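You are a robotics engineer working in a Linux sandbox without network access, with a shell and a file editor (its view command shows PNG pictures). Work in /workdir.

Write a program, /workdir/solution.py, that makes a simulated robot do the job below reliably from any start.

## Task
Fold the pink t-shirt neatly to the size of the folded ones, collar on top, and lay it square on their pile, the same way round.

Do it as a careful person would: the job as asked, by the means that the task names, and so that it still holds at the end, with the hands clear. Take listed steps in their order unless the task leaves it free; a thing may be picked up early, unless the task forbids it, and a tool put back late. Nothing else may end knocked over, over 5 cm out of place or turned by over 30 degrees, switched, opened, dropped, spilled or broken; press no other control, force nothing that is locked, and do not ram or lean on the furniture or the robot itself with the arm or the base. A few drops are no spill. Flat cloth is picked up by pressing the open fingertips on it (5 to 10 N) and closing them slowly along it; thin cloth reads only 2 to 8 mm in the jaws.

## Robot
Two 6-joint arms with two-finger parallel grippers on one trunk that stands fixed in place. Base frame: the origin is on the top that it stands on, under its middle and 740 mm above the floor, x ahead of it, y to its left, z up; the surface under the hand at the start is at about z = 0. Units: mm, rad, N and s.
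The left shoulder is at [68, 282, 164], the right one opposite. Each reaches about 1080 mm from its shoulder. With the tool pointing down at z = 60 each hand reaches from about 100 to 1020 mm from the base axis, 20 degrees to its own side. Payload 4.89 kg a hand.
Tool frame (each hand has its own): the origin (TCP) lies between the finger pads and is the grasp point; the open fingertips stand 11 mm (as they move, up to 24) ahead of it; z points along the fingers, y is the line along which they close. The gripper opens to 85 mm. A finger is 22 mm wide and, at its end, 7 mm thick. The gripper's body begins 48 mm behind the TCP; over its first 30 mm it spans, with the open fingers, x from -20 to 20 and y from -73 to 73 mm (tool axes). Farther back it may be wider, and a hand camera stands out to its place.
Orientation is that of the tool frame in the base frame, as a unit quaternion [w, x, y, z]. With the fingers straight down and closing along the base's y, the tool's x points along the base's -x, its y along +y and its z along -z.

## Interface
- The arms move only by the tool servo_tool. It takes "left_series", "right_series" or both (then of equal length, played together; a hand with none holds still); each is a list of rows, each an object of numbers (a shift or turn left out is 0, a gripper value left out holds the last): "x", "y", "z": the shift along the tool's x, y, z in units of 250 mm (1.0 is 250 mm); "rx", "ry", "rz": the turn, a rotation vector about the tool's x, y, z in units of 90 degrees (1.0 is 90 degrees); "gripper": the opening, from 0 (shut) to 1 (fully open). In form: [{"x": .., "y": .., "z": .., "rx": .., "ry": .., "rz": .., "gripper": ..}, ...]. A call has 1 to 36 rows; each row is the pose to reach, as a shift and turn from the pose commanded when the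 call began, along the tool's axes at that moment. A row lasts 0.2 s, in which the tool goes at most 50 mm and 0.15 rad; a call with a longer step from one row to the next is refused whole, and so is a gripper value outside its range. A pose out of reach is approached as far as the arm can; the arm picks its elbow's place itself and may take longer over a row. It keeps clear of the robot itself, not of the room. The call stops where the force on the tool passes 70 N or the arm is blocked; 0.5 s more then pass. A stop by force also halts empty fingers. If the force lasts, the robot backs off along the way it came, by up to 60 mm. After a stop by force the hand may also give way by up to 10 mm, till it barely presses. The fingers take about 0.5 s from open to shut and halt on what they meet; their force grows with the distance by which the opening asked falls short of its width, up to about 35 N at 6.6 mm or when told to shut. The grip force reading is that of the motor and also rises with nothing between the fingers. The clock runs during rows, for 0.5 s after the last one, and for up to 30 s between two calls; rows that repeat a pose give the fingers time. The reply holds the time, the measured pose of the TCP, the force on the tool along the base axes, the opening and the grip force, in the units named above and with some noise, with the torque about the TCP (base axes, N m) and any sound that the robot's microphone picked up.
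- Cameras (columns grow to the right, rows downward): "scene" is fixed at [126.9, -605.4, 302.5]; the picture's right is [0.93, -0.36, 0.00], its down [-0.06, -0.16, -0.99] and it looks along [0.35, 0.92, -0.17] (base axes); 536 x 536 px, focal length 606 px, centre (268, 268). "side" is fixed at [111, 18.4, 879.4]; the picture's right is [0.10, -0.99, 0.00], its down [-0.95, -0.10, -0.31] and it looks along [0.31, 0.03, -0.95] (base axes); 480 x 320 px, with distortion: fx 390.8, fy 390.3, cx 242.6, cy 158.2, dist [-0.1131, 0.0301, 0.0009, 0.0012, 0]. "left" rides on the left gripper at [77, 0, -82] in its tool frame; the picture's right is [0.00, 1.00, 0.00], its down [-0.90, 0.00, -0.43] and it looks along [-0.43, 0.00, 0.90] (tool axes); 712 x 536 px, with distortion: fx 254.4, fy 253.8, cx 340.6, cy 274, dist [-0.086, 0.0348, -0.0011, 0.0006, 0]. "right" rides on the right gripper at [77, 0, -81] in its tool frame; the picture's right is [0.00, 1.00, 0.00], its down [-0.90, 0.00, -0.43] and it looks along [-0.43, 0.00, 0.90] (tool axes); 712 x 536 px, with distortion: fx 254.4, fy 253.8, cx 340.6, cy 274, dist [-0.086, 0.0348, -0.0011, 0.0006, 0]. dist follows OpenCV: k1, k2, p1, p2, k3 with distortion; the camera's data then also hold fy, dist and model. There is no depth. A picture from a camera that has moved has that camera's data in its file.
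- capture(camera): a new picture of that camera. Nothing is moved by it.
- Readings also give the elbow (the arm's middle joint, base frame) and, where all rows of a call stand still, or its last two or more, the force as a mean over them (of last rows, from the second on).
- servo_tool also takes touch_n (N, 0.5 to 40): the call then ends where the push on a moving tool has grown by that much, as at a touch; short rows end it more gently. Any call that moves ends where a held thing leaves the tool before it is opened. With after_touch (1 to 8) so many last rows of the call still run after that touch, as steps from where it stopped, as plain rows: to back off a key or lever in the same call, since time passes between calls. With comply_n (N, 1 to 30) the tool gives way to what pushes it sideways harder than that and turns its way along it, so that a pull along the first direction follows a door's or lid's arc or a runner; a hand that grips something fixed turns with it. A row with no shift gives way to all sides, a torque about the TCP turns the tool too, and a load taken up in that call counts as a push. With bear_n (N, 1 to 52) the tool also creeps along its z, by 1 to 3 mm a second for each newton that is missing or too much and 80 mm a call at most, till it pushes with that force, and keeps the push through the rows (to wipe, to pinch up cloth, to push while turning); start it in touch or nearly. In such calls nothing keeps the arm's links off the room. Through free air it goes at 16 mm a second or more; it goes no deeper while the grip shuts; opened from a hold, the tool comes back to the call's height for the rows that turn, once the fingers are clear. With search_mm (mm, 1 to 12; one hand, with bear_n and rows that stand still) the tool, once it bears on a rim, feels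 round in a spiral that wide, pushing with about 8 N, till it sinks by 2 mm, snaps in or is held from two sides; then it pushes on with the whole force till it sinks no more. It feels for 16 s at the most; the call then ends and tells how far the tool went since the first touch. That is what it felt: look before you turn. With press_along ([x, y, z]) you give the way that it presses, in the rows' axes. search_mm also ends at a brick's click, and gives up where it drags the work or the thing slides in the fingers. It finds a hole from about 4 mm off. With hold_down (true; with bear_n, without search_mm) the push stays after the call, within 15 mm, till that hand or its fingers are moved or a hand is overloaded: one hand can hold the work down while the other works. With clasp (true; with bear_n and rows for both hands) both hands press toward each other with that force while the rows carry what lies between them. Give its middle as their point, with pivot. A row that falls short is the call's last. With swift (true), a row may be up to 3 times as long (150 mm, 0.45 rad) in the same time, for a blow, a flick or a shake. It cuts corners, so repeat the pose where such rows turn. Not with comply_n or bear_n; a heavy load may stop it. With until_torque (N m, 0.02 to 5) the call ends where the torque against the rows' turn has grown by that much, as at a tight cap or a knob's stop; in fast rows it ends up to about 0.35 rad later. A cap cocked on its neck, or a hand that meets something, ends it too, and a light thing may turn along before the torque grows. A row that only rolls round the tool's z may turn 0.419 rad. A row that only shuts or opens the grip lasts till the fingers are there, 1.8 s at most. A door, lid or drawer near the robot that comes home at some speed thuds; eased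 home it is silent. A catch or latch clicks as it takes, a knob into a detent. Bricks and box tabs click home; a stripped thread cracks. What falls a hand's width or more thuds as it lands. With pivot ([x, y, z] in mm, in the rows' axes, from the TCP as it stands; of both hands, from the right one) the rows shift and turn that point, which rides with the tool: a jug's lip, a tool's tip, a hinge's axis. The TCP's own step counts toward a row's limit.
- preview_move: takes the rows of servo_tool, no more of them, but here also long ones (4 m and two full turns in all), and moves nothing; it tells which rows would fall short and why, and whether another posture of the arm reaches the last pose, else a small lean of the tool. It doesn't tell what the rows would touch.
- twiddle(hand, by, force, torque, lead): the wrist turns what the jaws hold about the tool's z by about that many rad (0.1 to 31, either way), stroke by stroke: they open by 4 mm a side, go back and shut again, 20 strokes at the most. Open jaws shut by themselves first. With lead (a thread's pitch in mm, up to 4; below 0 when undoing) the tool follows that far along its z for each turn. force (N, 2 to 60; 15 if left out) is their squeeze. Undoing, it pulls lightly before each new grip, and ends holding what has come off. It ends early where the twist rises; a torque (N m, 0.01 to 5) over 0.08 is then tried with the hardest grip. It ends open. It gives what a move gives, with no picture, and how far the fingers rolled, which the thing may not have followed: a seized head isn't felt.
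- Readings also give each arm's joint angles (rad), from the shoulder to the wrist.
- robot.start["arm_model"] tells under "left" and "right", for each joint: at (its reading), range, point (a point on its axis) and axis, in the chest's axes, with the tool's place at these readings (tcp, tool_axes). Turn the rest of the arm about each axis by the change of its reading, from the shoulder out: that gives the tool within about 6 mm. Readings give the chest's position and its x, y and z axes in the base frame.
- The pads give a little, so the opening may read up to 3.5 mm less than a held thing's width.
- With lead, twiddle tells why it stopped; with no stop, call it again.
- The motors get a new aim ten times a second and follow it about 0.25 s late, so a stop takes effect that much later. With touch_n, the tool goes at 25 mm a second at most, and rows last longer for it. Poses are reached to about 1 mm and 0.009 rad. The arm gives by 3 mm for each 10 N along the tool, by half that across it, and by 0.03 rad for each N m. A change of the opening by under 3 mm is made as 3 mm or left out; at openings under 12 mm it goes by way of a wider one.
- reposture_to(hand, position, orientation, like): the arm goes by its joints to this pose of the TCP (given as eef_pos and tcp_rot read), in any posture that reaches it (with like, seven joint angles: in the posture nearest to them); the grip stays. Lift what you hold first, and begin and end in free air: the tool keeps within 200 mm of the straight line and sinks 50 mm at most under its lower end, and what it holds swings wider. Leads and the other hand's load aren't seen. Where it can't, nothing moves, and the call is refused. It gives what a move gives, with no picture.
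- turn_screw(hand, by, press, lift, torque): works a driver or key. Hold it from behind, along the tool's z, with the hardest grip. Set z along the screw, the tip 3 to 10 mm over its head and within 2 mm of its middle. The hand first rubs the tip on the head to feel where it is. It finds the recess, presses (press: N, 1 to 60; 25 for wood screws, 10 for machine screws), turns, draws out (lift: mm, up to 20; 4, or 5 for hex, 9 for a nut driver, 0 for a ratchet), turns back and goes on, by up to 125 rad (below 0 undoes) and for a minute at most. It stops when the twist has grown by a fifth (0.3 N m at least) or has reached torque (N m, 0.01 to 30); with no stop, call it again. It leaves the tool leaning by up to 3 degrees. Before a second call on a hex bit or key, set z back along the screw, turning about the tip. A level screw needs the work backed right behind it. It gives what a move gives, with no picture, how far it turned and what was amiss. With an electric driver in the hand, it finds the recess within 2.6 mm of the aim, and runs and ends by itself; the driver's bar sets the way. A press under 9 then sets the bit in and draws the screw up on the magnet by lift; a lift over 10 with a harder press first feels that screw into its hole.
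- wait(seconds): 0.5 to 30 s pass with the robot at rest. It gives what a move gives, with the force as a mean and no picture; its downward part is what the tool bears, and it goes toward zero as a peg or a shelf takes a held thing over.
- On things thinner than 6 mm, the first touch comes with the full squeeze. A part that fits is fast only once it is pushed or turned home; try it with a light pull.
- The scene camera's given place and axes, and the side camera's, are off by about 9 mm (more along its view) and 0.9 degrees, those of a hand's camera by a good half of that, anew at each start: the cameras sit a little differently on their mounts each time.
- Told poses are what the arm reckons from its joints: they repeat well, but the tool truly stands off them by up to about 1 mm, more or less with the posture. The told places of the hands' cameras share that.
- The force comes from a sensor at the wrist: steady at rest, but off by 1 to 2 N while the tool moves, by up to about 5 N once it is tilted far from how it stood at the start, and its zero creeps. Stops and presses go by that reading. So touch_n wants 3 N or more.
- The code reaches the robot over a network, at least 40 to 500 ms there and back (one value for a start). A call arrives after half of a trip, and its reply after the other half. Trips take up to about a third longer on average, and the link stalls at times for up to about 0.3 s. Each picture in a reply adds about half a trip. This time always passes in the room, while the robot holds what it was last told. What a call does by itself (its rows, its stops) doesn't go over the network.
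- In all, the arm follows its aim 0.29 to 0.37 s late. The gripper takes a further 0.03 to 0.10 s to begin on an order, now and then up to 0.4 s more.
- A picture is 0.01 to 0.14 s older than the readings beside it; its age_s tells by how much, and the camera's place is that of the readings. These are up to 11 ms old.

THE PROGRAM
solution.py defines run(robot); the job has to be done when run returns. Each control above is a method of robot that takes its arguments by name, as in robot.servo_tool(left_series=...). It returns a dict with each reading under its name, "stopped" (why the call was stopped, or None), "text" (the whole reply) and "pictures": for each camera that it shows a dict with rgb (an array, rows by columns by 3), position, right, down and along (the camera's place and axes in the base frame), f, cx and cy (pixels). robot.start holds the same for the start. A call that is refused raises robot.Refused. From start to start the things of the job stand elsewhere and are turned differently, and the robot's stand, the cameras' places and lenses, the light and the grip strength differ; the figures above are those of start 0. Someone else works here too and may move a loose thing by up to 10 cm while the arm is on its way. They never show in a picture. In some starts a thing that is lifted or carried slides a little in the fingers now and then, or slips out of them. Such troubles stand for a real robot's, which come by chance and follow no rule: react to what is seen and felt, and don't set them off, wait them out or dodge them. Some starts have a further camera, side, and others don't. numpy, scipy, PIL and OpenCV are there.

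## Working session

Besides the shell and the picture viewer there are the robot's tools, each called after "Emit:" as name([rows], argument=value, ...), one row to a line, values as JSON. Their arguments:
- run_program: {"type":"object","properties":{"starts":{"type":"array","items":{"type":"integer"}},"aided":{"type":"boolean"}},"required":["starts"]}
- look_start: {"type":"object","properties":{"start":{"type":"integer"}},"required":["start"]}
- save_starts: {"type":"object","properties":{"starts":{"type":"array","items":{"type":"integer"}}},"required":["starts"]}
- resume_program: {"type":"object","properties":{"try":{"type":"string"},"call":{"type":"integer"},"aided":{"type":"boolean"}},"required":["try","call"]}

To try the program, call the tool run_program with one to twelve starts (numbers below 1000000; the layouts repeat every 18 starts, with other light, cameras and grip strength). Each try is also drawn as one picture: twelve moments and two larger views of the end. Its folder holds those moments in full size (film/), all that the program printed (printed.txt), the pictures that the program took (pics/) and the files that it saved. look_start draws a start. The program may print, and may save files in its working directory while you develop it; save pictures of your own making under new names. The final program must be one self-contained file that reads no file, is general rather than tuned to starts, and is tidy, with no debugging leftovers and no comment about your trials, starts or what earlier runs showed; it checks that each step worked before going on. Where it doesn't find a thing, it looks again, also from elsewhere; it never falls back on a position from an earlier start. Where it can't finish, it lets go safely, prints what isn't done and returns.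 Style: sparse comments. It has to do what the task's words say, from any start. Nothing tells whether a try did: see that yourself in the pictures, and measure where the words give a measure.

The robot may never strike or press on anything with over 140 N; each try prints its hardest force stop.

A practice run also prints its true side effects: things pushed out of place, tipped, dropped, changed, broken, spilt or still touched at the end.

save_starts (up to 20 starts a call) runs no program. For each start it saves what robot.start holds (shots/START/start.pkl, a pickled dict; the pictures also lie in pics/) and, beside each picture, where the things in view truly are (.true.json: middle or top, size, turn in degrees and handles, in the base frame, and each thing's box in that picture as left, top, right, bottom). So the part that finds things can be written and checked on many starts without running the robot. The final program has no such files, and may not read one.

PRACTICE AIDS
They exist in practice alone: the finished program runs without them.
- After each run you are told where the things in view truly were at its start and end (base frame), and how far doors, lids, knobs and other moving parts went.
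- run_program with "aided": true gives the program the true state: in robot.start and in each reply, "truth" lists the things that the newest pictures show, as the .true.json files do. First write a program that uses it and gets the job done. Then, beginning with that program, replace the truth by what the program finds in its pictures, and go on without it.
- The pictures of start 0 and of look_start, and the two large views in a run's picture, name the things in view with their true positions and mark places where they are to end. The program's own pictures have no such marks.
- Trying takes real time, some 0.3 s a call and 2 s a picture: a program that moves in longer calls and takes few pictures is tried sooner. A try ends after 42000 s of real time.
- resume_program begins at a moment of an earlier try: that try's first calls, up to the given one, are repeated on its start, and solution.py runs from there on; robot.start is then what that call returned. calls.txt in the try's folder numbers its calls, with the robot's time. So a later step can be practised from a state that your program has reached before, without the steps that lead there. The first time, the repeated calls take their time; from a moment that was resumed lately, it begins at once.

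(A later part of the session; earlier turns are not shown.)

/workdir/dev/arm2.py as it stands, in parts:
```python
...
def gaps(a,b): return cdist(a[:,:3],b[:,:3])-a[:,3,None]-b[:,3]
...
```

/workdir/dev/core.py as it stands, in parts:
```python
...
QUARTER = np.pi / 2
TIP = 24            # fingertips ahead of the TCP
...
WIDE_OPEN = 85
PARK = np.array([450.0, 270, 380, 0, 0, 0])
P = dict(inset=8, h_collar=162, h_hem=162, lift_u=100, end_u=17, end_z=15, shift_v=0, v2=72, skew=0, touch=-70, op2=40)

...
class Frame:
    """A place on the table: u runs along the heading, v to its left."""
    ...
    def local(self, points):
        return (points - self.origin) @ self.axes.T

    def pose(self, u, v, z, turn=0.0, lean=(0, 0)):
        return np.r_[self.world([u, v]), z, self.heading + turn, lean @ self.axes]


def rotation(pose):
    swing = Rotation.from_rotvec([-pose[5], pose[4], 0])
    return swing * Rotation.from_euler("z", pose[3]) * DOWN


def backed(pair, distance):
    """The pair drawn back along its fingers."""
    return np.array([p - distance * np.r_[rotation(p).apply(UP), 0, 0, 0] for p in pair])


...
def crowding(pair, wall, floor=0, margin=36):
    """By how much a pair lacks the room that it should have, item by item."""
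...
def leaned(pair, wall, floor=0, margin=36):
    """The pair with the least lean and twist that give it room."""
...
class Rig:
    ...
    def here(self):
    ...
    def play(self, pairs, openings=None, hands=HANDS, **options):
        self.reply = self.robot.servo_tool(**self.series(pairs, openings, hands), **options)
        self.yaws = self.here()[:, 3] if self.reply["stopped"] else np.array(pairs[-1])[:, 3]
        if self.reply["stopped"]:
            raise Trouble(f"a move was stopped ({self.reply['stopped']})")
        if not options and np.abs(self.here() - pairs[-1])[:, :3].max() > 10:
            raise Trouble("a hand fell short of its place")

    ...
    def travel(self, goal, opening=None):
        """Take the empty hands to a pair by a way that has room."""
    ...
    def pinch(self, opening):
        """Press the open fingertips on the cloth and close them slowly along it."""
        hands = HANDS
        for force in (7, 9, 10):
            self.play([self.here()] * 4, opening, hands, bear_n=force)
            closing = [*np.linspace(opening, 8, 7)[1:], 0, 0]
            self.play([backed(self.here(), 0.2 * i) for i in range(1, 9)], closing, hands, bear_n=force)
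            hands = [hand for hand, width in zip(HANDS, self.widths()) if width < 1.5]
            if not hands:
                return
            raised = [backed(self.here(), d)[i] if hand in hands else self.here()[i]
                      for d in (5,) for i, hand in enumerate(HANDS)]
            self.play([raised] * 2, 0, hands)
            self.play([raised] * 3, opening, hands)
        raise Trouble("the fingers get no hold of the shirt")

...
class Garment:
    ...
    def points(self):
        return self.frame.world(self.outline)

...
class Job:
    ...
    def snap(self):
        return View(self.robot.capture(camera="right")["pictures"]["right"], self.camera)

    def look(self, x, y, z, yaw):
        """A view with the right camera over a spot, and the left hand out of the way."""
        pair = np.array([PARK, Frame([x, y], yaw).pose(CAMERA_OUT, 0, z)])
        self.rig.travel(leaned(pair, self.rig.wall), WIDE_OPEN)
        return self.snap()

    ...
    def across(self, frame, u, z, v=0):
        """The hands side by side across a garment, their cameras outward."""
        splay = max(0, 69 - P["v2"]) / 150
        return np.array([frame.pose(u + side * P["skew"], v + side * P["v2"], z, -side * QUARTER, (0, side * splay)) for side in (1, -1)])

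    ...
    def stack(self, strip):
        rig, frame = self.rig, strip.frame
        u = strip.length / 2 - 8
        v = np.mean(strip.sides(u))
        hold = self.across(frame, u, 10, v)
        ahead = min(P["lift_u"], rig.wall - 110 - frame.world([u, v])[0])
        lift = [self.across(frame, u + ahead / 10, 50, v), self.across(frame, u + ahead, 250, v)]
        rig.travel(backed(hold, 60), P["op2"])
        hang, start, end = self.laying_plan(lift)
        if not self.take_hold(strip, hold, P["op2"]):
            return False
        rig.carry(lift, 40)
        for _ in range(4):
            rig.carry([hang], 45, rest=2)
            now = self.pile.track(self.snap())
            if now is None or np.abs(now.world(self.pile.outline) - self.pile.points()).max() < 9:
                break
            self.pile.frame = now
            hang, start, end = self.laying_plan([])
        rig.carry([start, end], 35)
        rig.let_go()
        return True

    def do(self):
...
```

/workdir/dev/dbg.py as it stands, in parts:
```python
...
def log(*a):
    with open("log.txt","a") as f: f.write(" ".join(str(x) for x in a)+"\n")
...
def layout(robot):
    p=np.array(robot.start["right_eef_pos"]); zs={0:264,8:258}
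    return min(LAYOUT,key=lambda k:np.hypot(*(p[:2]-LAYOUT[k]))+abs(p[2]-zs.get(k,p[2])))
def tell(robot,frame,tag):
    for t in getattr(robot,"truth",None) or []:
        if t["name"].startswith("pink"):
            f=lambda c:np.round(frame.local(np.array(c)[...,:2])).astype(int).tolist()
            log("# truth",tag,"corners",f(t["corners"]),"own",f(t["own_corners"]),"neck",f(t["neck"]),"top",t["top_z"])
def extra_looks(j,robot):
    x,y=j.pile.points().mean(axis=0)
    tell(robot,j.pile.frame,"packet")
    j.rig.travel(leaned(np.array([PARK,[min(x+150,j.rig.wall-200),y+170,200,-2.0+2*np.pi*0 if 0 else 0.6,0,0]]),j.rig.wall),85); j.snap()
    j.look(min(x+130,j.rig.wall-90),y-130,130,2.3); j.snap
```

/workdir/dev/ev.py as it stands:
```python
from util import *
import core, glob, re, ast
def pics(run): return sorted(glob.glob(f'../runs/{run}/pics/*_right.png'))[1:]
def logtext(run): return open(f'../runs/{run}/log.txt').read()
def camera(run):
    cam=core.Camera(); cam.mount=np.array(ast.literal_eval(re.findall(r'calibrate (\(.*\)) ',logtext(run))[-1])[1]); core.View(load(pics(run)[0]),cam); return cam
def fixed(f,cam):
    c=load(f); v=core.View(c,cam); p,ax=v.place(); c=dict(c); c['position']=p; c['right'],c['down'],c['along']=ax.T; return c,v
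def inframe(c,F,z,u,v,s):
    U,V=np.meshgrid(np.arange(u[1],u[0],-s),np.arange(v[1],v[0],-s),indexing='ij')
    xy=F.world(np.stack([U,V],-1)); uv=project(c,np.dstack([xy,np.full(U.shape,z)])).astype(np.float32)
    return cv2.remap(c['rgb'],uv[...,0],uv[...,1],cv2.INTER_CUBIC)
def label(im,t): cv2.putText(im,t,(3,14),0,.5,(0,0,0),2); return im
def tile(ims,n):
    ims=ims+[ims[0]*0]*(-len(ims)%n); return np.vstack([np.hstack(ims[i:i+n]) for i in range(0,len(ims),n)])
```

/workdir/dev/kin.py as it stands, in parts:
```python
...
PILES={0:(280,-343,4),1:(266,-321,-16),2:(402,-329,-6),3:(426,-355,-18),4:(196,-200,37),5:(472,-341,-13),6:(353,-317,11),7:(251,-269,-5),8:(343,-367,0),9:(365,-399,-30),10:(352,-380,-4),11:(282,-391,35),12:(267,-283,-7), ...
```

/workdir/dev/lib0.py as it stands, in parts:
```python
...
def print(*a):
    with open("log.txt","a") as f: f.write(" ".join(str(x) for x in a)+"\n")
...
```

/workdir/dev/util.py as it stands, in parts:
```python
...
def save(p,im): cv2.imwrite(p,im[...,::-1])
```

```bash
cd /workdir/dev; cat > strips.py <<'E'
import sys
from ev import *
ims=[]
for run in sys.argv[1:]:
    L=logtext(run); 
    caps=[l for l in L.split('\n') if 'capture' in l or "'z': 12.0" in l]
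    k=[i for i,l in enumerate(caps) if "'z': 12.0" in l][0]-1
    c,v=fixed(pics(run)[k],camera(run))
    ims.append(label(inframe(c,core.Frame([195,60],0),14,(-30,420),(-130,130),.8),run))
save('../view/a.png',tile(ims,4))
E
python strips.py 010_start4 010_start16 009_start16 010_start9; python - <<'E'
from PIL import Image
import glob
ims=[]
for r in ('010_start4','010_start16','010_start9'):
    fs=sorted(glob.glob(f'/workdir/runs/{r}/film/*')); print([f.split('/')[-1] for f in fs])
E
```

```text
['00_0s.png', '01_7s.png', '02_21s.png', '03_28s.png', '04_40s.png', '05_47s.png', '06_58s.png', '07_63s.png', '08_76s.png', '09_82s.png', '10_97s.png', '11_98s.png']
['00_0s.png', '01_7s.png', '02_21s.png', '03_29s.png', '04_42s.png', '05_48s.png', '06_59s.png', '07_65s.png', '08_84s.png', '09_90s.png', '10_105s.png', '11_105s.png']
['00_0s.png', '01_7s.png', '02_21s.png', '03_30s.png', '04_43s.png', '05_49s.png', '06_60s.png', '07_66s.png', '08_82s.png', '09_88s.png', '10_103s.png', '11_103s.png']
```

View /workdir/view/a.png

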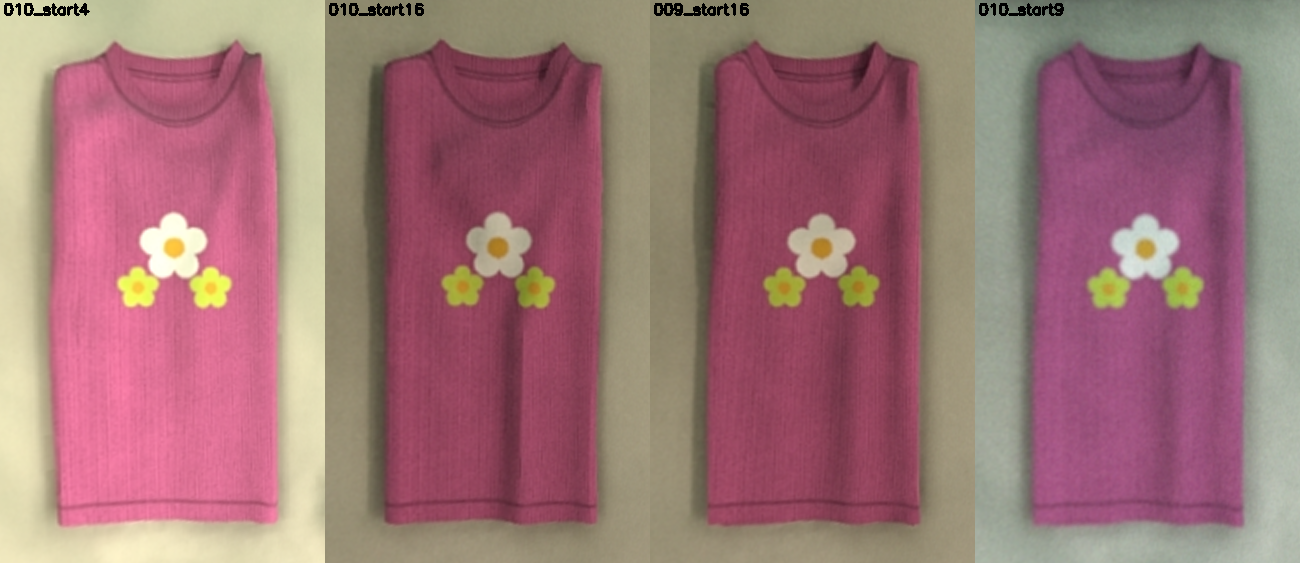

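View /workdir/view/b.png

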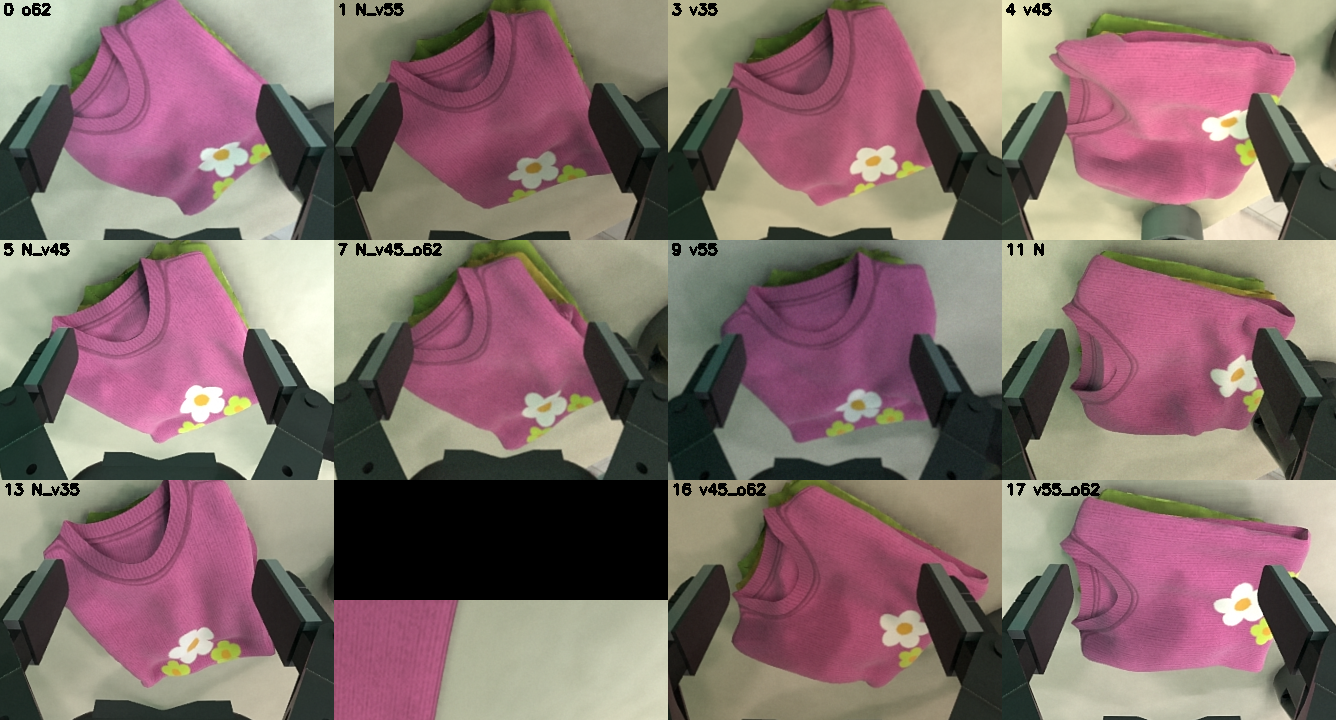

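```bash
cd /workdir/dev; grep -h "find_pile" ../runs/010_start*/log.txt | sed "s/.*'L'/L/" | tr '\n' ' '; echo; grep -h "track" ../runs/010_start*/log.txt | awk '{$1="";$2="";$NF="";printf "%s |",$0} NR%3==0{print ""}'; grep -h "laying_plan\|preview" ../runs/010_start*/log.txt | cut -c1-200
```

```text
L: 190.7, 'W': 175.5, 'z': 28.0} 0.4s L: 191.2, 'W': 176.0, 'z': 28.0} 0.4s L: 189.0, 'W': 173.0, 'z': 31.0} 0.3s L: 190.1, 'W': 175.0, 'z': 29.0} 0.4s L: 187.5, 'W': 174.0, 'z': 29.0} 0.4s L: 189.5, 'W': 174.1, 'z': 29.0} 0.3s L: 188.0, 'W': 172.4, 'z': 31.0} 0.4s L: 190.6, 'W': 175.5, 'z': 28.0} 0.5s L: 187.6, 'W': 171.0, 'z': 34.0} 0.3s L: 190.0, 'W': 175.0, 'z': 27.0} 0.4s L: 189.7, 'W': 174.4, 'z': 30.0} 0.4s L: 189.2, 'W': 173.8, 'z': 29.0} 0.5s 
  ([-0.3, -0.7], -0.0)  |  ([-3.2, -1.7], -0.3)  |  ([-1.1, 1.5], -0.7)  |
  ([0.6, -1.2], 0.0)  |  ([-2.5, -0.9], -0.3)  |  ([0.9, 0.8], -0.4)  |
  ([-0.6, -0.9], -0.1)  |  ([-3.0, -1.1], -0.4)  |  ([-0.5, 0.7], -0.7)  |
  ([-0.6, -0.3], 0.1)  |  ([-3.7, -2.2], -0.2)  |  ([0.1, 0.1], -0.3)  |
  ([-0.9, -0.2], 0.0)  |  ([-0.1, -0.3], -0.0)  |  ([-3.0, -3.4], 0.2)  |
  ([-0.8, 1.1], -0.9)  |  ([-1.6, -0.0], 0.2)  |  ([-2.7, -1.0], -0.3)  |
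  ([0.5, 0.4], -0.5)  |  ([-0.7, -1.8], -0.2)  |  ([-3.3, -1.3], -0.4)  |
  ([-0.0, 0.2], -0.4)  |  ([-0.4, 0.1], -0.1)  |  ([-2.8, -3.8], 0.3)  |
  ([-0.3, 0.7], -0.1)  |  ([-1.0, -1.8], -0.2)  |  ([-3.7, -1.6], -0.3)  |
  ([0.8, 1.4], -0.7)  |  ([-0.5, 0.4], -0.0)  |  ([-3.4, -1.9], 0.1)  |
  ([0.4, 0.0], -0.4)  |  ([-2.5, -1.7], 0.3)  |  ([-2.3, -2.4], -0.2)  |
  ([1.1, -0.1], -1.0)  |# laying_plan (36, 2, [[-1.49, 0.0, 0.0], [1.65, 0.0, 0.0]], [[-1.48, 0.47, 0.29], [1.66, 0.15, 0.42]]) 4.3s
# laying_plan (36, 4, [[-1.86, 0.03, 0.09], [1.28, -0.03, -0.09]], [[-1.87, 0.0, 0.28], [1.29, 0.46, 0.23]]) 4.6s
# laying_plan (36, 6, [[-0.96, 0.1, -0.07], [2.17, -0.04, -0.16]], [[-1.13, 0.5, 0.63], [2.16, 0.4, 0.64]]) 5.4s
# laying_plan (36, 2, [[-1.95, 0.08, 0.21], [1.19, -0.08, -0.21]], [[-1.96, 0.06, 0.34], [1.22, 0.18, -0.07]]) 3.1s
# laying_plan (36, 0, [[-1.31, -0.04, 0.15], [1.83, 0.04, -0.15]], [[-1.31, 0.2, 0.4], [1.83, 0.35, 0.14]]) 3.7s
# laying_plan (36, 1, [[-0.95, -0.05, 0.09], [2.19, 0.05, -0.09]], [[-0.98, 0.18, 0.32], [2.19, 0.18, 0.04]]) 4.2s
# laying_plan (36, 0, [[-1.88, -0.01, 0.32], [1.26, -0.08, -0.23]], [[-1.88, 0.07, 0.22], [1.26, -0.07, -0.22]]) 3.1s
# laying_plan (36, 0, [[-0.94, -0.09, 0.13], [2.21, 0.09, -0.13]], [[-0.93, 0.03, 0.49], [2.22, -0.01, 0.17]]) 4.5s
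# laying_plan (36, 0, [[-1.8, -0.07, 0.29], [1.34, -0.04, -0.16]], [[-1.8, 0.04, 0.16], [1.34, -0.04, -0.16]]) 2.9s
# laying_plan (36, 5, [[-1.65, 0.01, 0.16], [1.49, -0.01, -0.16]], [[-1.66, 0.01, 0.27], [1.49, 0.38, 0.16]]) 3.3s
# laying_plan (36, 0, [[-2.1, -0.1, 0.32], [1.05, -0.06, -0.09]], [[-2.1, 0.05, 0.1], [1.05, 0.05, -0.07]]) 5.2s
```

```bash
cd /workdir/dev; cp core.py core_010.py; python - <<'E'
s=open('core.py').read()
s=s.replace('''P = dict(inset=8, h_collar=162, h_hem=162, lift_u=100, end_u=17, end_z=15, shift_v=0, v2=72, skew=0, touch=-70, op2=40)''',
'''P = dict(inset=3, h_collar=162, h_hem=162, lift_u=20, end_u=24, end_z=15, shift_v=0, v2=46, skew=0, touch=-74, op2=62, u2=-8)''')
s=s.replace('''            closing = [*np.linspace(opening, 8, 7)[1:], 0, 0]
            self.play([backed(self.here(), 0.2 * i) for i in range(1, 9)], closing, hands, bear_n=force)
''','''            gaps = np.linspace(opening, 0, 8)
            for part in (gaps[:4], gaps[3:6], [*gaps[5:], 0]):
                tips_out = reach(part[1:]) - reach(part[0])
                self.play([backed(self.here(), d) for d in tips_out], part[1:], hands, bear_n=force)
''')
s=s.replace('''def backed(pair, distance):''','''def reach(opening):
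    """How far the fingertips stand ahead of the TCP at an opening."""
    return TIP - 13 * (np.array(opening) / WIDE_OPEN) ** 2.6


def backed(pair, distance):''')
s=s.replace("u = strip.length / 2 - 8","u = strip.length / 2 + P[\"u2\"]")
s=s.replace("hold = self.across(frame, u, 10, v)","hold = self.across(frame, u, 10 - TIP + reach(P[\"op2\"]), v)")
open('core.py','w').write(s)
s=open('dbg.py').read()
s=s[:s.index("def extra_looks")]+'''def extra_looks(j,robot):
    x,y=j.pile.points().mean(axis=0)
    tell(robot,j.pile.frame,"packet")
    j.look(min(x+130,j.rig.wall-90),y-130,130,2.3)
    F=j.pile.frame; a=np.clip(F.heading,-0.3,0.3)
    j.rig.travel(leaned(np.array([PARK,Frame([max(x,330),y],a).pose(0,170,30,QUARTER,(0,0.55))]),j.rig.wall),85); j.snap()
'''
open('dbg.py','w').write(s)
E
cat > x3.py <<'E'

def dev(robot):
    k=layout(robot)
    A=dict(); B=dict(u2=-1); C=dict(op2=72,u2=-4,end_u=27); D=dict(op2=52,u2=-4,end_u=21)
    name={11:"A",9:"A",4:"A",15:"B",3:"B",16:"B",2:"C",6:"C",13:"C",8:"D",10:"D",14:"D"}[k]
    P.update(eval(name)); log("# variant",k,name)
    j=Job(robot); st=j.stack
    def stack(strip): tell(robot,strip.frame,"strip"); return st(strip)
    j.stack=stack
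    j.do(); extra_looks(j,robot)
E
cat core.py dbg.py x3.py > ../solution.py; python - <<'E'
import sys; sys.path.insert(0,'/workdir/dev')
import core, numpy as np
from kin import PILES
# check the low side look has room
for k,(x,y,a) in PILES.items():
    a=np.clip(np.radians(a),-.3,.3); wall=631 if k in(9,13) else 682 if k==16 else 731
    p=core.leaned(np.array([core.PARK,core.Frame([max(x,330),y],a).pose(0,170,30,core.QUARTER,(0,.55))]),wall)
    ax=core.rotation(p[1]).as_matrix(); cam=p[1,:3]-24*ax[:,2]+ax@[77,0,-82]; look=ax@[-.43,0,.9]
    if k<5: print(k,p[1].round(2),cam.round(),look.round(2),core.crowding(p,wall).max().round())
E
```

```text
0 [ 3.1814e+02 -1.7341e+02  3.0000e+01  1.6400e+00 -4.0000e-02  5.5000e-01] [ 319. -184.  161.] [ 0.01 -0.1  -0.99] 0.0
1 [ 3.7686e+02 -1.5759e+02  3.0000e+01  1.2900e+00  1.5000e-01  5.3000e-01] [ 374. -167.  161.] [-0.03 -0.1  -0.99] 0.0
2 [ 4.1977e+02 -1.5993e+02  3.0000e+01  1.4700e+00  6.0000e-02  5.5000e-01] [ 419. -170.  161.] [-0.01 -0.1  -0.99] 0.0
3 [ 4.7624e+02 -1.9259e+02  3.0000e+01  1.2700e+00  1.6000e-01  5.3000e-01] [ 473. -202.  161.] [-0.03 -0.1  -0.99] 0.0
4 [ 2.7976e+02 -3.7590e+01  3.0000e+01  1.8700e+00 -1.6000e-01  5.3000e-01] [283. -47. 161.] [ 0.03 -0.1  -0.99] 0.0
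```

```bash
cd /workdir/dev; sed -i 's/pose(0,170,30,QUARTER,(0,0.55))/pose(0,135,25,-QUARTER,(0,0.55))/' dbg.py; cat core.py dbg.py x3.py > ../solution.py; python - <<'E'
import sys; sys.path.insert(0,'/workdir/dev')
import core, numpy as np
from kin import PILES
np.set_printoptions(suppress=True)
for k,(x,y,a) in PILES.items():
    a=np.clip(np.radians(a),-.3,.3); wall=631 if k in(9,13) else 682 if k==16 else 731
    p=core.leaned(np.array([core.PARK,core.Frame([max(x,330),y],a).pose(0,135,25,-core.QUARTER,(0,.55))]),wall)
    ax=core.rotation(p[1]).as_matrix(); cam=p[1,:3]-24*ax[:,2]+ax@[77,0,-82]; look=ax@[-.43,0,.9]
    print(k,p[1].round(2),cam.round(),look.round(2),core.crowding(p,wall).max().round(), core.Frame([x,y],np.radians(PILES[k][2])).local(p[1,:2]).round())
E
```

```text
0 [ 320.58 -208.33   25.     -1.5    -0.04    0.55] [312. -88.  75.] [ 0.06 -0.83 -0.54] 0.0 [ 50. 132.]
1 [ 367.21 -191.23   25.     -1.85    0.15    0.53] [401. -75.  75.] [-0.23 -0.8  -0.54] 0.0 [ 62. 153.]
2 [ 416.11 -194.74   25.     -1.68    0.06    0.55] [429. -74.  75.] [-0.09 -0.83 -0.54] 0.0 [  0. 135.]
3 [ 465.9  -226.03   25.     -1.87    0.16    0.53] [ 502. -110.   75.] [-0.25 -0.8  -0.54] 0.0 [ -2. 135.]
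4 [290.1  -71.03  25.    -1.27  -0.16   0.53] [254.  45.  75.] [ 0.25 -0.8  -0.54] 0.0 [153.  46.]
5 [ 502.37 -209.46   25.     -1.8     0.12    0.54] [530. -92.  75.] [-0.19 -0.82 -0.54] 0.0 [  0. 135.]
6 [ 327.24 -184.48   25.     -1.38   -0.1     0.54] [304. -66.  75.] [ 0.16 -0.82 -0.54] 0.0 [ -0. 135.]
7 [ 341.77 -134.51   25.     -1.66    0.05    0.55] [352. -14.  75.] [-0.07 -0.83 -0.54] 0.0 [ 79. 142.]
8 [ 343.   -232.     25.     -1.57    0.      0.55] [ 343. -111.   75.] [ 0.   -0.84 -0.54] 0.0 [  0. 135.]
9 [ 404.9  -270.03   25.     -1.87    0.16    0.53] [ 441. -154.   75.] [-0.25 -0.8  -0.54] 0.0 [-30. 132.]
10 [ 361.42 -245.33   25.     -1.64    0.04    0.55] [ 370. -125.   75.] [-0.06 -0.83 -0.54] 0.0 [  0. 135.]
11 [ 290.1  -262.03   25.     -1.27   -0.16    0.53] [ 254. -146.   75.] [ 0.25 -0.8  -0.54] 0.0 [ 81. 101.]
12 [ 346.45 -149.01   25.     -1.69    0.07    0.55] [361. -29.  75.] [-0.1  -0.83 -0.54] 0.0 [ 63. 143.]
13 [ 369.9  -113.03   25.     -1.87    0.16    0.53] [406.   3.  75.] [-0.25 -0.8  -0.54] 0.0 [ 55. 161.]
14 [ 315.89 -158.74   25.     -1.47   -0.06    0.55] [303. -38.  75.] [ 0.09 -0.83 -0.54] 0.0 [ 66. 128.]
15 [ 330.   -266.     25.     -1.57    0.      0.55] [ 330. -145.   75.] [ 0.   -0.84 -0.54] 0.0 [ 20. 135.]
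16 [ 295.06 -218.6    25.     -1.31   -0.14    0.53] [ 264. -102.   75.] [ 0.22 -0.81 -0.54] 0.0 [  4. 134.]
17 [ 342.1  -284.03   25.     -1.27   -0.16    0.53] [ 306. -168.   75.] [ 0.25 -0.8  -0.54] 0.0 [ 44. 128.]
```

```bash
cd /workdir/dev; python - <<'E'
s=open('dbg.py').read()
s=s[:s.index("    j.rig.travel(leaned(np.array([PARK,Frame([max")]+'''    for z in (170,25): j.rig.travel(np.array([PARK,Frame([max(x,330),y],a).pose(0,150,z,-QUARTER,(0,0.55))]),85)
    j.snap()
'''
open('dbg.py','w').write(s)
E
cat core.py dbg.py x3.py > ../solution.py; tail -22 ../solution.py
```

```text
def tell(robot,frame,tag):
    for t in getattr(robot,"truth",None) or []:
        if t["name"].startswith("pink"):
            f=lambda c:np.round(frame.local(np.array(c)[...,:2])).astype(int).tolist()
            log("# truth",tag,"corners",f(t["corners"]),"own",f(t["own_corners"]),"neck",f(t["neck"]),"top",t["top_z"])
def extra_looks(j,robot):
    x,y=j.pile.points().mean(axis=0)
    tell(robot,j.pile.frame,"packet")
    j.look(min(x+130,j.rig.wall-90),y-130,130,2.3)
    F=j.pile.frame; a=np.clip(F.heading,-0.3,0.3)
    for z in (170,25): j.rig.travel(np.array([PARK,Frame([max(x,330),y],a).pose(0,150,z,-QUARTER,(0,0.55))]),85)
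    j.snap()

def dev(robot):
    k=layout(robot)
    A=dict(); B=dict(u2=-1); C=dict(op2=72,u2=-4,end_u=27); D=dict(op2=52,u2=-4,end_u=21)
    name={11:"A",9:"A",4:"A",15:"B",3:"B",16:"B",2:"C",6:"C",13:"C",8:"D",10:"D",14:"D"}[k]
    P.update(eval(name)); log("# variant",k,name)
    j=Job(robot); st=j.stack
    def stack(strip): tell(robot,strip.frame,"strip"); return st(strip)
    j.stack=stack
    j.do(); extra_looks(j,robot)
```

Emit:
run_program(starts=[29,27,22,33,21,34,20,24,31,26,28,32], aided=true)

```text
start 29: the program ran to its end; ended at 0 s after 0 calls; force stops 0; side effects: none; picture: runs/011_start29/film.png
truly, at the start (base frame, mm): pink t-shirt middle [449.0, 14.0, 2.0], its own corners (two of the hem, then the upper outer ends) [[251.0, 174.0, 2.0], [237.0, -127.0, 2.0], [539.0, -221.0, 3.0], [560.0, 239.0, 3.0]], the middle of its top edge [629.0, 6.0, 2.0], 100% lying open; folded t-shirt middle [282.0, -391.0, 30.0], turned -55.0 degrees; folded t-shirt middle [289.0, -396.0, 10.0], turned -58.0 degrees
truly, at the end (base frame, mm): pink t-shirt middle [449.0, 14.0, 2.0], its own corners (two of the hem, then the upper outer ends) [[251.0, 174.0, 2.0], [237.0, -127.0, 2.0], [539.0, -221.0, 3.0], [560.0, 239.0, 3.0]], the middle of its top edge [629.0, 6.0, 2.0], 100% lying open; folded t-shirt middle [282.0, -391.0, 30.0], turned -55.0 degrees; folded t-shirt middle [289.0, -396.0, 10.0], turned -58.0 degrees
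e 667, in run
    try: dev(Spy(robot))
         ~~~^^^^^^^^^^^^
  File "solution.py", line 690, in dev
    name={11:"A",9:"A",4:"A",15:"B",3:"B",16:"B",2:"C",6:"C",13:"C",8:"D",10:"D",14:"D"}[k]
         ~~~~~~~~~~~~~~~~~~~~~~~~~~~~~~~~~~~~~~~~~~~~~~~~~~~~~~~~~~~~~~~~~~~~~~~~~~~~~~~^^^
KeyError: 17

start 27: the program ran to its end; ended at 125 s after 59 calls; force stops 0; side effects: none; picture: runs/011_start27/film.png
truly, at the start (base frame, mm): pink t-shirt middle [278.0, 34.0, 2.0], its own corners (two of the hem, then the upper outer ends) [[52.0, 150.0, 2.0], [99.0, -147.0, 2.0], [414.0, -178.0, 3.0], [341.0, 277.0, 3.0]], the middle of its top edge [456.0, 62.0, 2.0], 100% lying open; folded t-shirt middle [365.0, -399.0, 30.0], turned -120.0 degrees; folded t-shirt middle [361.0, -405.0, 10.0], turned -123.0 degrees
truly, at the end (base frame, mm): pink t-shirt middle [355.0, -398.0, 54.0], its own corners (two of the hem, then the upper outer ends) [[444.0, -406.0, 51.0], [398.0, -470.0, 54.0], [403.0, -434.0, 66.0], [404.0, -421.0, 58.0]], the middle of its top edge [437.0, -451.0, 42.0], 31% lying open; folded t-shirt middle [365.0, -399.0, 30.0], turned -120.0 degrees; folded t-shirt middle [361.0, -405.0, 10.0], turned -123.0 degrees
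,150,z,-QUARTER,(0,0.55))]),85)
                       ~~~~~~~~~~~~^^^^^^^^^^^^^^^^^^^^^^^^^^^^^^^^^^^^^^^^^^^^^^^^^^^^^^^^^^^^^^^^^^^^^^^^^^^^^
  File "solution.py", line 234, in travel
    raise Trouble("there is no clear way for the hands")
<run_path>.Trouble: there is no clear way for the hands

start 22: the program ran to its end; ended at 128 s after 61 calls; force stops 0; side effects: none; picture: runs/011_start22/film.png
truly, at the start (base frame, mm): pink t-shirt middle [426.0, 107.0, 2.0], its own corners (two of the hem, then the upper outer ends) [[197.0, 218.0, 2.0], [251.0, -78.0, 2.0], [566.0, -101.0, 3.0], [483.0, 351.0, 3.0]], the middle of its top edge [603.0, 139.0, 2.0], 100% lying open
truly, at the end (base frame, mm): pink t-shirt middle [195.0, -210.0, 54.0], its own corners (two of the hem, then the upper outer ends) [[227.0, -121.0, 49.0], [285.0, -205.0, 47.0], [220.0, -150.0, 54.0], [238.0, -193.0, 46.0]], the middle of its top edge [281.0, -151.0, 42.0], 30% lying open; folded t-shirt middle [196.0, -200.0, 30.0], turned -53.0 degrees; folded t-shirt middle [203.0, -206.0, 10.0], turned -56.0 degrees
,150,z,-QUARTER,(0,0.55))]),85)
                       ~~~~~~~~~~~~^^^^^^^^^^^^^^^^^^^^^^^^^^^^^^^^^^^^^^^^^^^^^^^^^^^^^^^^^^^^^^^^^^^^^^^^^^^^^
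  File "solution.py", line 234, in travel
    raise Trouble("there is no clear way for the hands")
<run_path>.Trouble: there is no clear way for the hands

start 33: the program ran to its end; ended at 0 s after 0 calls; force stops 0; side effects: none; picture: runs/011_start33/film.png
truly, at the start (base frame, mm): pink t-shirt middle [347.0, 38.0, 2.0], its own corners (two of the hem, then the upper outer ends) [[141.0, 188.0, 2.0], [142.0, -113.0, 2.0], [448.0, -192.0, 3.0], [447.0, 268.0, 3.0]], the middle of its top edge [527.0, 39.0, 2.0], 100% lying open; folded t-shirt middle [310.0, -401.0, 30.0], turned -90.0 degrees; folded t-shirt middle [316.0, -407.0, 10.0], turned -92.0 degrees
truly, at the end (base frame, mm): pink t-shirt middle [347.0, 38.0, 2.0], its own corners (two of the hem, then the upper outer ends) [[141.0, 188.0, 2.0], [142.0, -113.0, 2.0], [448.0, -192.0, 3.0], [447.0, 268.0, 3.0]], the middle of its top edge [527.0, 39.0, 2.0], 100% lying open; folded t-shirt middle [310.0, -401.0, 30.0], turned -90.0 degrees; folded t-shirt middle [316.0, -407.0, 10.0], turned -92.0 degrees
e 667, in run
    try: dev(Spy(robot))
         ~~~^^^^^^^^^^^^
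  File "solution.py", line 690, in dev
    name={11:"A",9:"A",4:"A",15:"B",3:"B",16:"B",2:"C",6:"C",13:"C",8:"D",10:"D",14:"D"}[k]
         ~~~~~~~~~~~~~~~~~~~~~~~~~~~~~~~~~~~~~~~~~~~~~~~~~~~~~~~~~~~~~~~~~~~~~~~~~~~~~~~^^^
KeyError: 17

start 21: the program ran to its end; ended at 118 s after 59 calls; force stops 0; side effects: none; picture: runs/011_start21/film.png
truly, at the start (base frame, mm): pink t-shirt middle [465.0, 20.0, 2.0], its own corners (two of the hem, then the upper outer ends) [[225.0, 103.0, 2.0], [315.0, -184.0, 2.0], [630.0, -169.0, 3.0], [493.0, 270.0, 3.0]], the middle of its top edge [638.0, 74.0, 2.0], 100% lying open; folded t-shirt middle [426.0, -355.0, 30.0], turned -108.0 degrees; folded t-shirt middle [426.0, -364.0, 10.0], turned -110.0 degrees
truly, at the end (base frame, mm): pink t-shirt middle [418.0, -354.0, 54.0], its own corners (two of the hem, then the upper outer ends) [[494.0, -344.0, 64.0], [458.0, -424.0, 59.0], [473.0, -352.0, 63.0], [442.0, -378.0, 57.0]], the middle of its top edge [507.0, -381.0, 43.0], 29% lying open; folded t-shirt middle [426.0, -355.0, 30.0], turned -108.0 degrees; folded t-shirt middle [426.0, -364.0, 10.0], turned -110.0 degrees
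,150,z,-QUARTER,(0,0.55))]),85)
                       ~~~~~~~~~~~~^^^^^^^^^^^^^^^^^^^^^^^^^^^^^^^^^^^^^^^^^^^^^^^^^^^^^^^^^^^^^^^^^^^^^^^^^^^^^
  File "solution.py", line 234, in travel
    raise Trouble("there is no clear way for the hands")
<run_path>.Trouble: there is no clear way for the hands

start 34: the program ran to its end; ended at 101 s after 61 calls; force stops 0; side effects: none; picture: runs/011_start34/film.png
truly, at the start (base frame, mm): pink t-shirt middle [350.0, 109.0, 2.0], its own corners (two of the hem, then the upper outer ends) [[166.0, 285.0, 2.0], [127.0, -13.0, 2.0], [420.0, -132.0, 3.0], [480.0, 324.0, 3.0]], the middle of its top edge [528.0, 86.0, 2.0], 100% lying open; folded t-shirt middle [326.0, -349.0, 30.0], turned -75.0 degrees; folded t-shirt middle [334.0, -350.0, 10.0], turned -78.0 degrees
truly, at the end (base frame, mm): pink t-shirt middle [314.0, -355.0, 56.0], its own corners (two of the hem, then the upper outer ends) [[361.0, -304.0, 64.0], [403.0, -381.0, 53.0], [359.0, -330.0, 59.0], [347.0, -331.0, 46.0]], the middle of its top edge [404.0, -329.0, 42.0], 27% lying open; folded t-shirt middle [326.0, -349.0, 30.0], turned -75.0 degrees; folded t-shirt middle [334.0, -350.0, 10.0], turned -78.0 degrees
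,150,z,-QUARTER,(0,0.55))]),85)
                       ~~~~~~~~~~~~^^^^^^^^^^^^^^^^^^^^^^^^^^^^^^^^^^^^^^^^^^^^^^^^^^^^^^^^^^^^^^^^^^^^^^^^^^^^^
  File "solution.py", line 234, in travel
    raise Trouble("there is no clear way for the hands")
<run_path>.Trouble: there is no clear way for the hands

start 20: the program ran to its end; ended at 101 s after 61 calls; force stops 0; side effects: none; picture: runs/011_start20/film.png
truly, at the start (base frame, mm): pink t-shirt middle [366.0, 58.0, 2.0], its own corners (two of the hem, then the upper outer ends) [[140.0, 176.0, 2.0], [186.0, -122.0, 2.0], [500.0, -154.0, 3.0], [431.0, 300.0, 3.0]], the middle of its top edge [544.0, 85.0, 2.0], 100% lying open; folded t-shirt middle [402.0, -329.0, 30.0], turned -96.0 degrees; folded t-shirt middle [406.0, -337.0, 10.0], turned -99.0 degrees
truly, at the end (base frame, mm): pink t-shirt middle [392.0, -331.0, 54.0], its own corners (two of the hem, then the upper outer ends) [[475.0, -311.0, 48.0], [457.0, -394.0, 58.0], [431.0, -295.0, 57.0], [441.0, -354.0, 55.0]], the middle of its top edge [491.0, -344.0, 42.0], 28% lying open; folded t-shirt middle [402.0, -329.0, 30.0], turned -96.0 degrees; folded t-shirt middle [406.0, -337.0, 10.0], turned -99.0 degrees
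,150,z,-QUARTER,(0,0.55))]),85)
                       ~~~~~~~~~~~~^^^^^^^^^^^^^^^^^^^^^^^^^^^^^^^^^^^^^^^^^^^^^^^^^^^^^^^^^^^^^^^^^^^^^^^^^^^^^
  File "solution.py", line 234, in travel
    raise Trouble("there is no clear way for the hands")
<run_path>.Trouble: there is no clear way for the hands

start 24: the program ran to its end; ended at 0 s after 0 calls; force stops 0; side effects: none; picture: runs/011_start24/film.png
truly, at the start (base frame, mm): pink t-shirt middle [387.0, 77.0, 2.0], its own corners (two of the hem, then the upper outer ends) [[167.0, 206.0, 2.0], [199.0, -94.0, 2.0], [511.0, -141.0, 3.0], [463.0, 317.0, 3.0]], the middle of its top edge [566.0, 96.0, 2.0], 100% lying open; folded t-shirt middle [353.0, -317.0, 30.0], turned -79.0 degrees; folded t-shirt middle [360.0, -319.0, 10.0], turned -82.0 degrees
truly, at the end (base frame, mm): pink t-shirt middle [387.0, 77.0, 2.0], its own corners (two of the hem, then the upper outer ends) [[167.0, 206.0, 2.0], [199.0, -94.0, 2.0], [511.0, -141.0, 3.0], [463.0, 317.0, 3.0]], the middle of its top edge [566.0, 96.0, 2.0], 100% lying open; folded t-shirt middle [353.0, -317.0, 30.0], turned -79.0 degrees; folded t-shirt middle [360.0, -319.0, 10.0], turned -82.0 degrees
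e 667, in run
    try: dev(Spy(robot))
         ~~~^^^^^^^^^^^^
  File "solution.py", line 690, in dev
    name={11:"A",9:"A",4:"A",15:"B",3:"B",16:"B",2:"C",6:"C",13:"C",8:"D",10:"D",14:"D"}[k]
         ~~~~~~~~~~~~~~~~~~~~~~~~~~~~~~~~~~~~~~~~~~~~~~~~~~~~~~~~~~~~~~~~~~~~~~~~~~~~~~~^^^
KeyError: 17

start 31: the program ran to its end; ended at 113 s after 59 calls; force stops 0; side effects: none; picture: runs/011_start31/film.png
truly, at the start (base frame, mm): pink t-shirt middle [315.0, 98.0, 2.0], its own corners (two of the hem, then the upper outer ends) [[162.0, 300.0, 2.0], [77.0, 11.0, 2.0], [347.0, -152.0, 3.0], [477.0, 290.0, 3.0]], the middle of its top edge [488.0, 47.0, 2.0], 100% lying open; folded t-shirt middle [258.0, -242.0, 30.0], turned -112.0 degrees
truly, at the end (base frame, mm): pink t-shirt middle [249.0, -245.0, 54.0], its own corners (two of the hem, then the upper outer ends) [[333.0, -227.0, 62.0], [298.0, -329.0, 55.0], [303.0, -250.0, 55.0], [276.0, -269.0, 46.0]], the middle of its top edge [345.0, -283.0, 42.0], 30% lying open; folded t-shirt middle [258.0, -242.0, 30.0], turned -112.0 degrees; folded t-shirt middle [258.0, -251.0, 10.0], turned -114.0 degrees
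,150,z,-QUARTER,(0,0.55))]),85)
                       ~~~~~~~~~~~~^^^^^^^^^^^^^^^^^^^^^^^^^^^^^^^^^^^^^^^^^^^^^^^^^^^^^^^^^^^^^^^^^^^^^^^^^^^^^
  File "solution.py", line 234, in travel
    raise Trouble("there is no clear way for the hands")
<run_path>.Trouble: there is no clear way for the hands

start 26: the program ran to its end; ended at 111 s after 61 calls; force stops 0; side effects: none; picture: runs/011_start26/film.png
truly, at the start (base frame, mm): pink t-shirt middle [421.0, 97.0, 2.0], its own corners (two of the hem, then the upper outer ends) [[264.0, 296.0, 2.0], [184.0, 6.0, 2.0], [458.0, -152.0, 3.0], [580.0, 292.0, 3.0]], the middle of its top edge [595.0, 49.0, 2.0], 100% lying open; folded t-shirt middle [343.0, -367.0, 30.0], turned -90.0 degrees; folded t-shirt middle [349.0, -374.0, 10.0], turned -93.0 degrees
truly, at the end (base frame, mm): pink t-shirt middle [304.0, -366.0, 50.0], its own corners (two of the hem, then the upper outer ends) [[391.0, -343.0, 47.0], [376.0, -431.0, 46.0], [349.0, -330.0, 54.0], [333.0, -396.0, 46.0]], the middle of its top edge [411.0, -376.0, 42.0], 30% lying open; folded t-shirt middle [343.0, -367.0, 30.0], turned -90.0 degrees; folded t-shirt middle [349.0, -374.0, 10.0], turned -93.0 degrees
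,150,z,-QUARTER,(0,0.55))]),85)
                       ~~~~~~~~~~~~^^^^^^^^^^^^^^^^^^^^^^^^^^^^^^^^^^^^^^^^^^^^^^^^^^^^^^^^^^^^^^^^^^^^^^^^^^^^^
  File "solution.py", line 234, in travel
    raise Trouble("there is no clear way for the hands")
<run_path>.Trouble: there is no clear way for the hands

start 28: the program ran to its end; ended at 0 s after 0 calls; force stops 0; side effects: none; picture: runs/011_start28/film.png
truly, at the start (base frame, mm): pink t-shirt middle [375.0, 35.0, 2.0], its own corners (two of the hem, then the upper outer ends) [[136.0, 122.0, 2.0], [222.0, -167.0, 2.0], [537.0, -157.0, 3.0], [407.0, 285.0, 3.0]], the middle of its top edge [548.0, 86.0, 2.0], 100% lying open; folded t-shirt middle [352.0, -380.0, 30.0], turned -94.0 degrees; folded t-shirt middle [357.0, -387.0, 10.0], turned -97.0 degrees
truly, at the end (base frame, mm): pink t-shirt middle [375.0, 35.0, 2.0], its own corners (two of the hem, then the upper outer ends) [[136.0, 122.0, 2.0], [222.0, -167.0, 2.0], [537.0, -157.0, 3.0], [407.0, 285.0, 3.0]], the middle of its top edge [548.0, 86.0, 2.0], 100% lying open; folded t-shirt middle [352.0, -380.0, 30.0], turned -94.0 degrees; folded t-shirt middle [357.0, -387.0, 10.0], turned -97.0 degrees
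ne 667, in run
    try: dev(Spy(robot))
         ~~~^^^^^^^^^^^^
  File "solution.py", line 690, in dev
    name={11:"A",9:"A",4:"A",15:"B",3:"B",16:"B",2:"C",6:"C",13:"C",8:"D",10:"D",14:"D"}[k]
         ~~~~~~~~~~~~~~~~~~~~~~~~~~~~~~~~~~~~~~~~~~~~~~~~~~~~~~~~~~~~~~~~~~~~~~~~~~~~~~~^^^
KeyError: 5

start 32: the program ran to its end; ended at 0 s after 0 calls; force stops 0; side effects: none; picture: runs/011_start32/film.png
truly, at the start (base frame, mm): pink t-shirt middle [414.0, 55.0, 2.0], its own corners (two of the hem, then the upper outer ends) [[162.0, 89.0, 2.0], [306.0, -175.0, 2.0], [613.0, -98.0, 3.0], [393.0, 306.0, 3.0]], the middle of its top edge [572.0, 142.0, 2.0], 100% lying open
truly, at the end (base frame, mm): pink t-shirt middle [414.0, 55.0, 2.0], its own corners (two of the hem, then the upper outer ends) [[162.0, 89.0, 2.0], [306.0, -175.0, 2.0], [613.0, -98.0, 3.0], [393.0, 306.0, 3.0]], the middle of its top edge [572.0, 142.0, 2.0], 100% lying open
e 667, in run
    try: dev(Spy(robot))
         ~~~^^^^^^^^^^^^
  File "solution.py", line 690, in dev
    name={11:"A",9:"A",4:"A",15:"B",3:"B",16:"B",2:"C",6:"C",13:"C",8:"D",10:"D",14:"D"}[k]
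         ~~~~~~~~~~~~~~~~~~~~~~~~~~~~~~~~~~~~~~~~~~~~~~~~~~~~~~~~~~~~~~~~~~~~~~~~~~~~~~~^^^
KeyError: 12
```

```bash
cd /workdir/dev; python res.py 011 -2 2>&1 | grep -v "no packet"; sed -n '16,70p' ../runs/011_start26/log.txt | cut -c1-200 | grep -v Trace | head -44
```

```text
20 A strip [166, 172, 162] grips | u -97 97 v -95 92 W 187 near (-89, 77) mid (-91, 84) fill 0.761 neck [186, -3] top 80.0 cv [-86, 84, 100, -86]
21 D strip [169, 163, 162] grips | u -97 96 v -94 88 W 182 near (-79, 84) mid (-91, 88) fill 0.764 neck [183, 2] top 74.0 cv [-77, 85, 86, -82]
22 A strip [169, 169, 162] grips | u -98 115 v -105 80 W 185 near (-87, 80) mid (-97, 74) fill 0.752 neck [188, -7] top 80.0 cv [-78, 83, -93, 69]
Traceback (most recent call last):
  File "/workdir/dev/res.py", line 13, in <module>
    c,v=fixed(ps[k],camera(run)); sc=.75
              ~~^^^
IndexError: list index out of range
18 capture right
# find_pile {'o': [250.0, -367.3], 'mid': [343.8, -367.3], 'deg': 0.0, 'L': 187.5, 'W': 172.5, 'z': 29.0} 0.4s
# side_fold_plan [0.0, 0.0] 0.0s
20 servo_tool 22  t 37.8 real 10  ([538, -22, 90], [1, 0, 0], 36.7, 0) ([227, 63, 89], [1, 0, 0], 36.0, 0)
21 capture right
# track ([-0.3, -1.1], -0.1) 0.0s
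22 servo_tool 4  t 39.8 real 7  ([538, -21, 30], [0, 0, 0], 36.4, 0) ([227, 63, 30], [0, 0, 1], 36.0, 0)
23 servo_tool 4 7 t 41.5 real 31  ([538, -21, 24], [-1, 1, 9], 36.7, 1) ([227, 64, 25], [-1, -1, 7], 36.0, 0)
24 servo_tool 3 7 t 43.1 real 51  ([538, -22, 26], [0, -2, 7], 19.6, 1) ([228, 63, 26], [1, 1, 6], 18.7, 0)
25 servo_tool 2 7 t 44.8 real 63  ([538, -22, 26], [-1, 1, 7], 10.4, 1) ([228, 64, 26], [2, 0, 7], 8.8, 2)
26 servo_tool 3 7 t 51.2 real 242  ([538, -22, 26], [0, -2, 6], 4.3, 6) ([228, 64, 26], [-1, 0, 8], 4.3, 9)
27 servo_tool 14  t 54.9 real 105  ([542, -16, 346], [0, 0, 0], 4.3, 6) ([218, -13, 346], [0, 0, 0], 4.3, 9)
28 servo_tool 12  t 58.2 real 82  ([544, 182, 186], [0, 0, 0], 4.3, 6) ([218, 182, 186], [1, 0, 0], 4.3, 8)
29 servo_tool 12  t 61.7 real 85  ([543, -22, 36], [-1, 1, 0], 4.3, 5) ([219, -22, 37], [1, 1, 1], 4.0, 8)
30 servo_tool 8  t 64.4 real 36  ([542, -56, 120], [-1, 2, 0], 20.3, 0) ([218, -57, 120], [1, 0, 0], 20.0, 0)
32 servo_tool 20  t 69.5 real 10  ([452, 271, 403], [0, 0, 0], 84.8, 0) ([390, 87, 354], [0, 0, 0], 85.1, 0)
33 capture right
# find_shirt ({'o': [198.3, 60.8], 'mid': [391.0, 58.5], 'deg': -0.7, 'L': 385.3, 'W': 168.8, 'z': 12.0}, [(20, -85.0, 84.0), (100, -82.0, 83.0), (170, -83.0, 84.0), (250, -83.0, 83.0), (340, -82.0, 8
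# truth strip corners [[368, 84], [-2, 85], [0, -85], [368, -85]] own [[-2, 29], [-2, -29], [295, 30], [297, -52]] neck [378, -2] top 23.0
35 servo_tool 19  t 74.8 real 9  ([384, 119, 88], [1, -1, 0], 61.9, 0) ([381, 0, 88], [0, 0, 0], 61.9, 0)
# laying_plan (36, 0, [[-1.57, -0.0, 0.15], [1.57, 0.0, -0.15]], [[-1.57, 0.17, 0.33], [1.57, 0.09, 0.06]]) 5.3s
38 servo_tool 3  t 78.2 real 3  ([384, 118, 87], [1, -1, -1], 61.9, 0) ([382, 1, 88], [0, 0, 0], 61.9, 0)
39 capture right
# track ([-5.3, -3.1], 0.0) 0.0s
40 servo_tool 4  t 80.2 real 13  ([383, 109, 28], [1, 0, 0], 61.9, 0) ([383, 9, 28], [0, 1, 0], 61.9, 0)
41 servo_tool 4 7 t 81.9 real 57  ([384, 108, 23], [0, 0, 7], 62.5, 2) ([383, 11, 23], [0, -2, 8], 62.5, 2)
42 servo_tool 3 7 t 83.3 real 57  ([384, 108, 28], [0, 0, 8], 34.7, 2) ([384, 11, 28], [0, 1, 8], 34.7, 2)
43 servo_tool 2 7 t 85.0 real 61  ([384, 109, 29], [1, -1, 7], 16.0, 4) ([383, 10, 29], [0, 2, 8], 16.4, 4)
44 servo_tool 3 7 t 86.6 real 59  ([384, 108, 29], [1, 0, 8], 7.6, 34) ([383, 11, 29], [0, 0, 8], 7.6, 33)
45 servo_tool 10  t 89.5 real 107  ([403, 109, 271], [1, -1, 0], 7.6, 34) ([402, 8, 271], [0, 0, -1], 7.6, 33)
46 servo_tool 17  t 93.7 real 165  ([447, -317, 272], [0, -1, 0], 7.6, 34) ([450, -417, 273], [1, 1, 0], 7.6, 33)
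47 capture right
# track ([-1.2, 0.6], -0.8) 0.0s
48 servo_tool 12  t 97.4 real 134  ([278, -314, 78], [2, -2, 1], 7.6, 34) ([277, -412, 79], [0, 1, 2], 7.6, 33)
49 servo_tool 8  t 100.1 real 78  ([294, -284, 162], [1, -1, -1], 19.6, 1) ([283, -406, 168], [0, 0, 0], 20.0, 1)
51 servo_tool 25  t 106.2 real 59  ([452, 270, 402], [0, 0, 0], 84.8, 0) ([371, -311, 324], [-1, -1, 0], 85.1, 0)
52 capture right
# find_shirt ({'o': [225.5, -360.2], 'mid': [324.3, -366.9], 'deg': -3.9, 'L': 197.9, 'W': 192.4, 'z': 54.0}, [(20, -81.0, 88.0), (100, -93.0, 93.0), (170, -89.0, 90.0)]) 0.1s
# truth packet corners [[-21, 96], [-37, -73], [148, -92], [151, 86]] own [[141, 24], [126, -64], [99, 37], [83, -29]] neck [161, -9] top 71.0
54 servo_tool 10  t 109.6 real 6  ([450, 270, 404], [0, -1, 0], 84.8, 0) ([419, -440, 154], [0, 0, 1], 85.1, 0)
55 capture right
56 preview right hand would fall short: row 25, 26, 27, 28, 29, 30 (row 25: joint 6 at its end (1 is at the shoulder); short by 1.0 mm and 2.059 rad; another posture of the arm reaches the last pose)
57 preview right hand would fall short: row 25, 26, 27, 28, 29, 30 (row 25: joint 6 at its end (1 is at the shoulder); short by 0.0 mm and 2.059 rad; another posture of the arm reaches the last pose)
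58 preview right hand would fall short: row 25, 26, 27, 28, 29, 30 (row 25: joint 6 at its end (1 is at the shoulder); short by 1.0 mm and 2.059 rad; another posture of the arm reaches the last pose)
```

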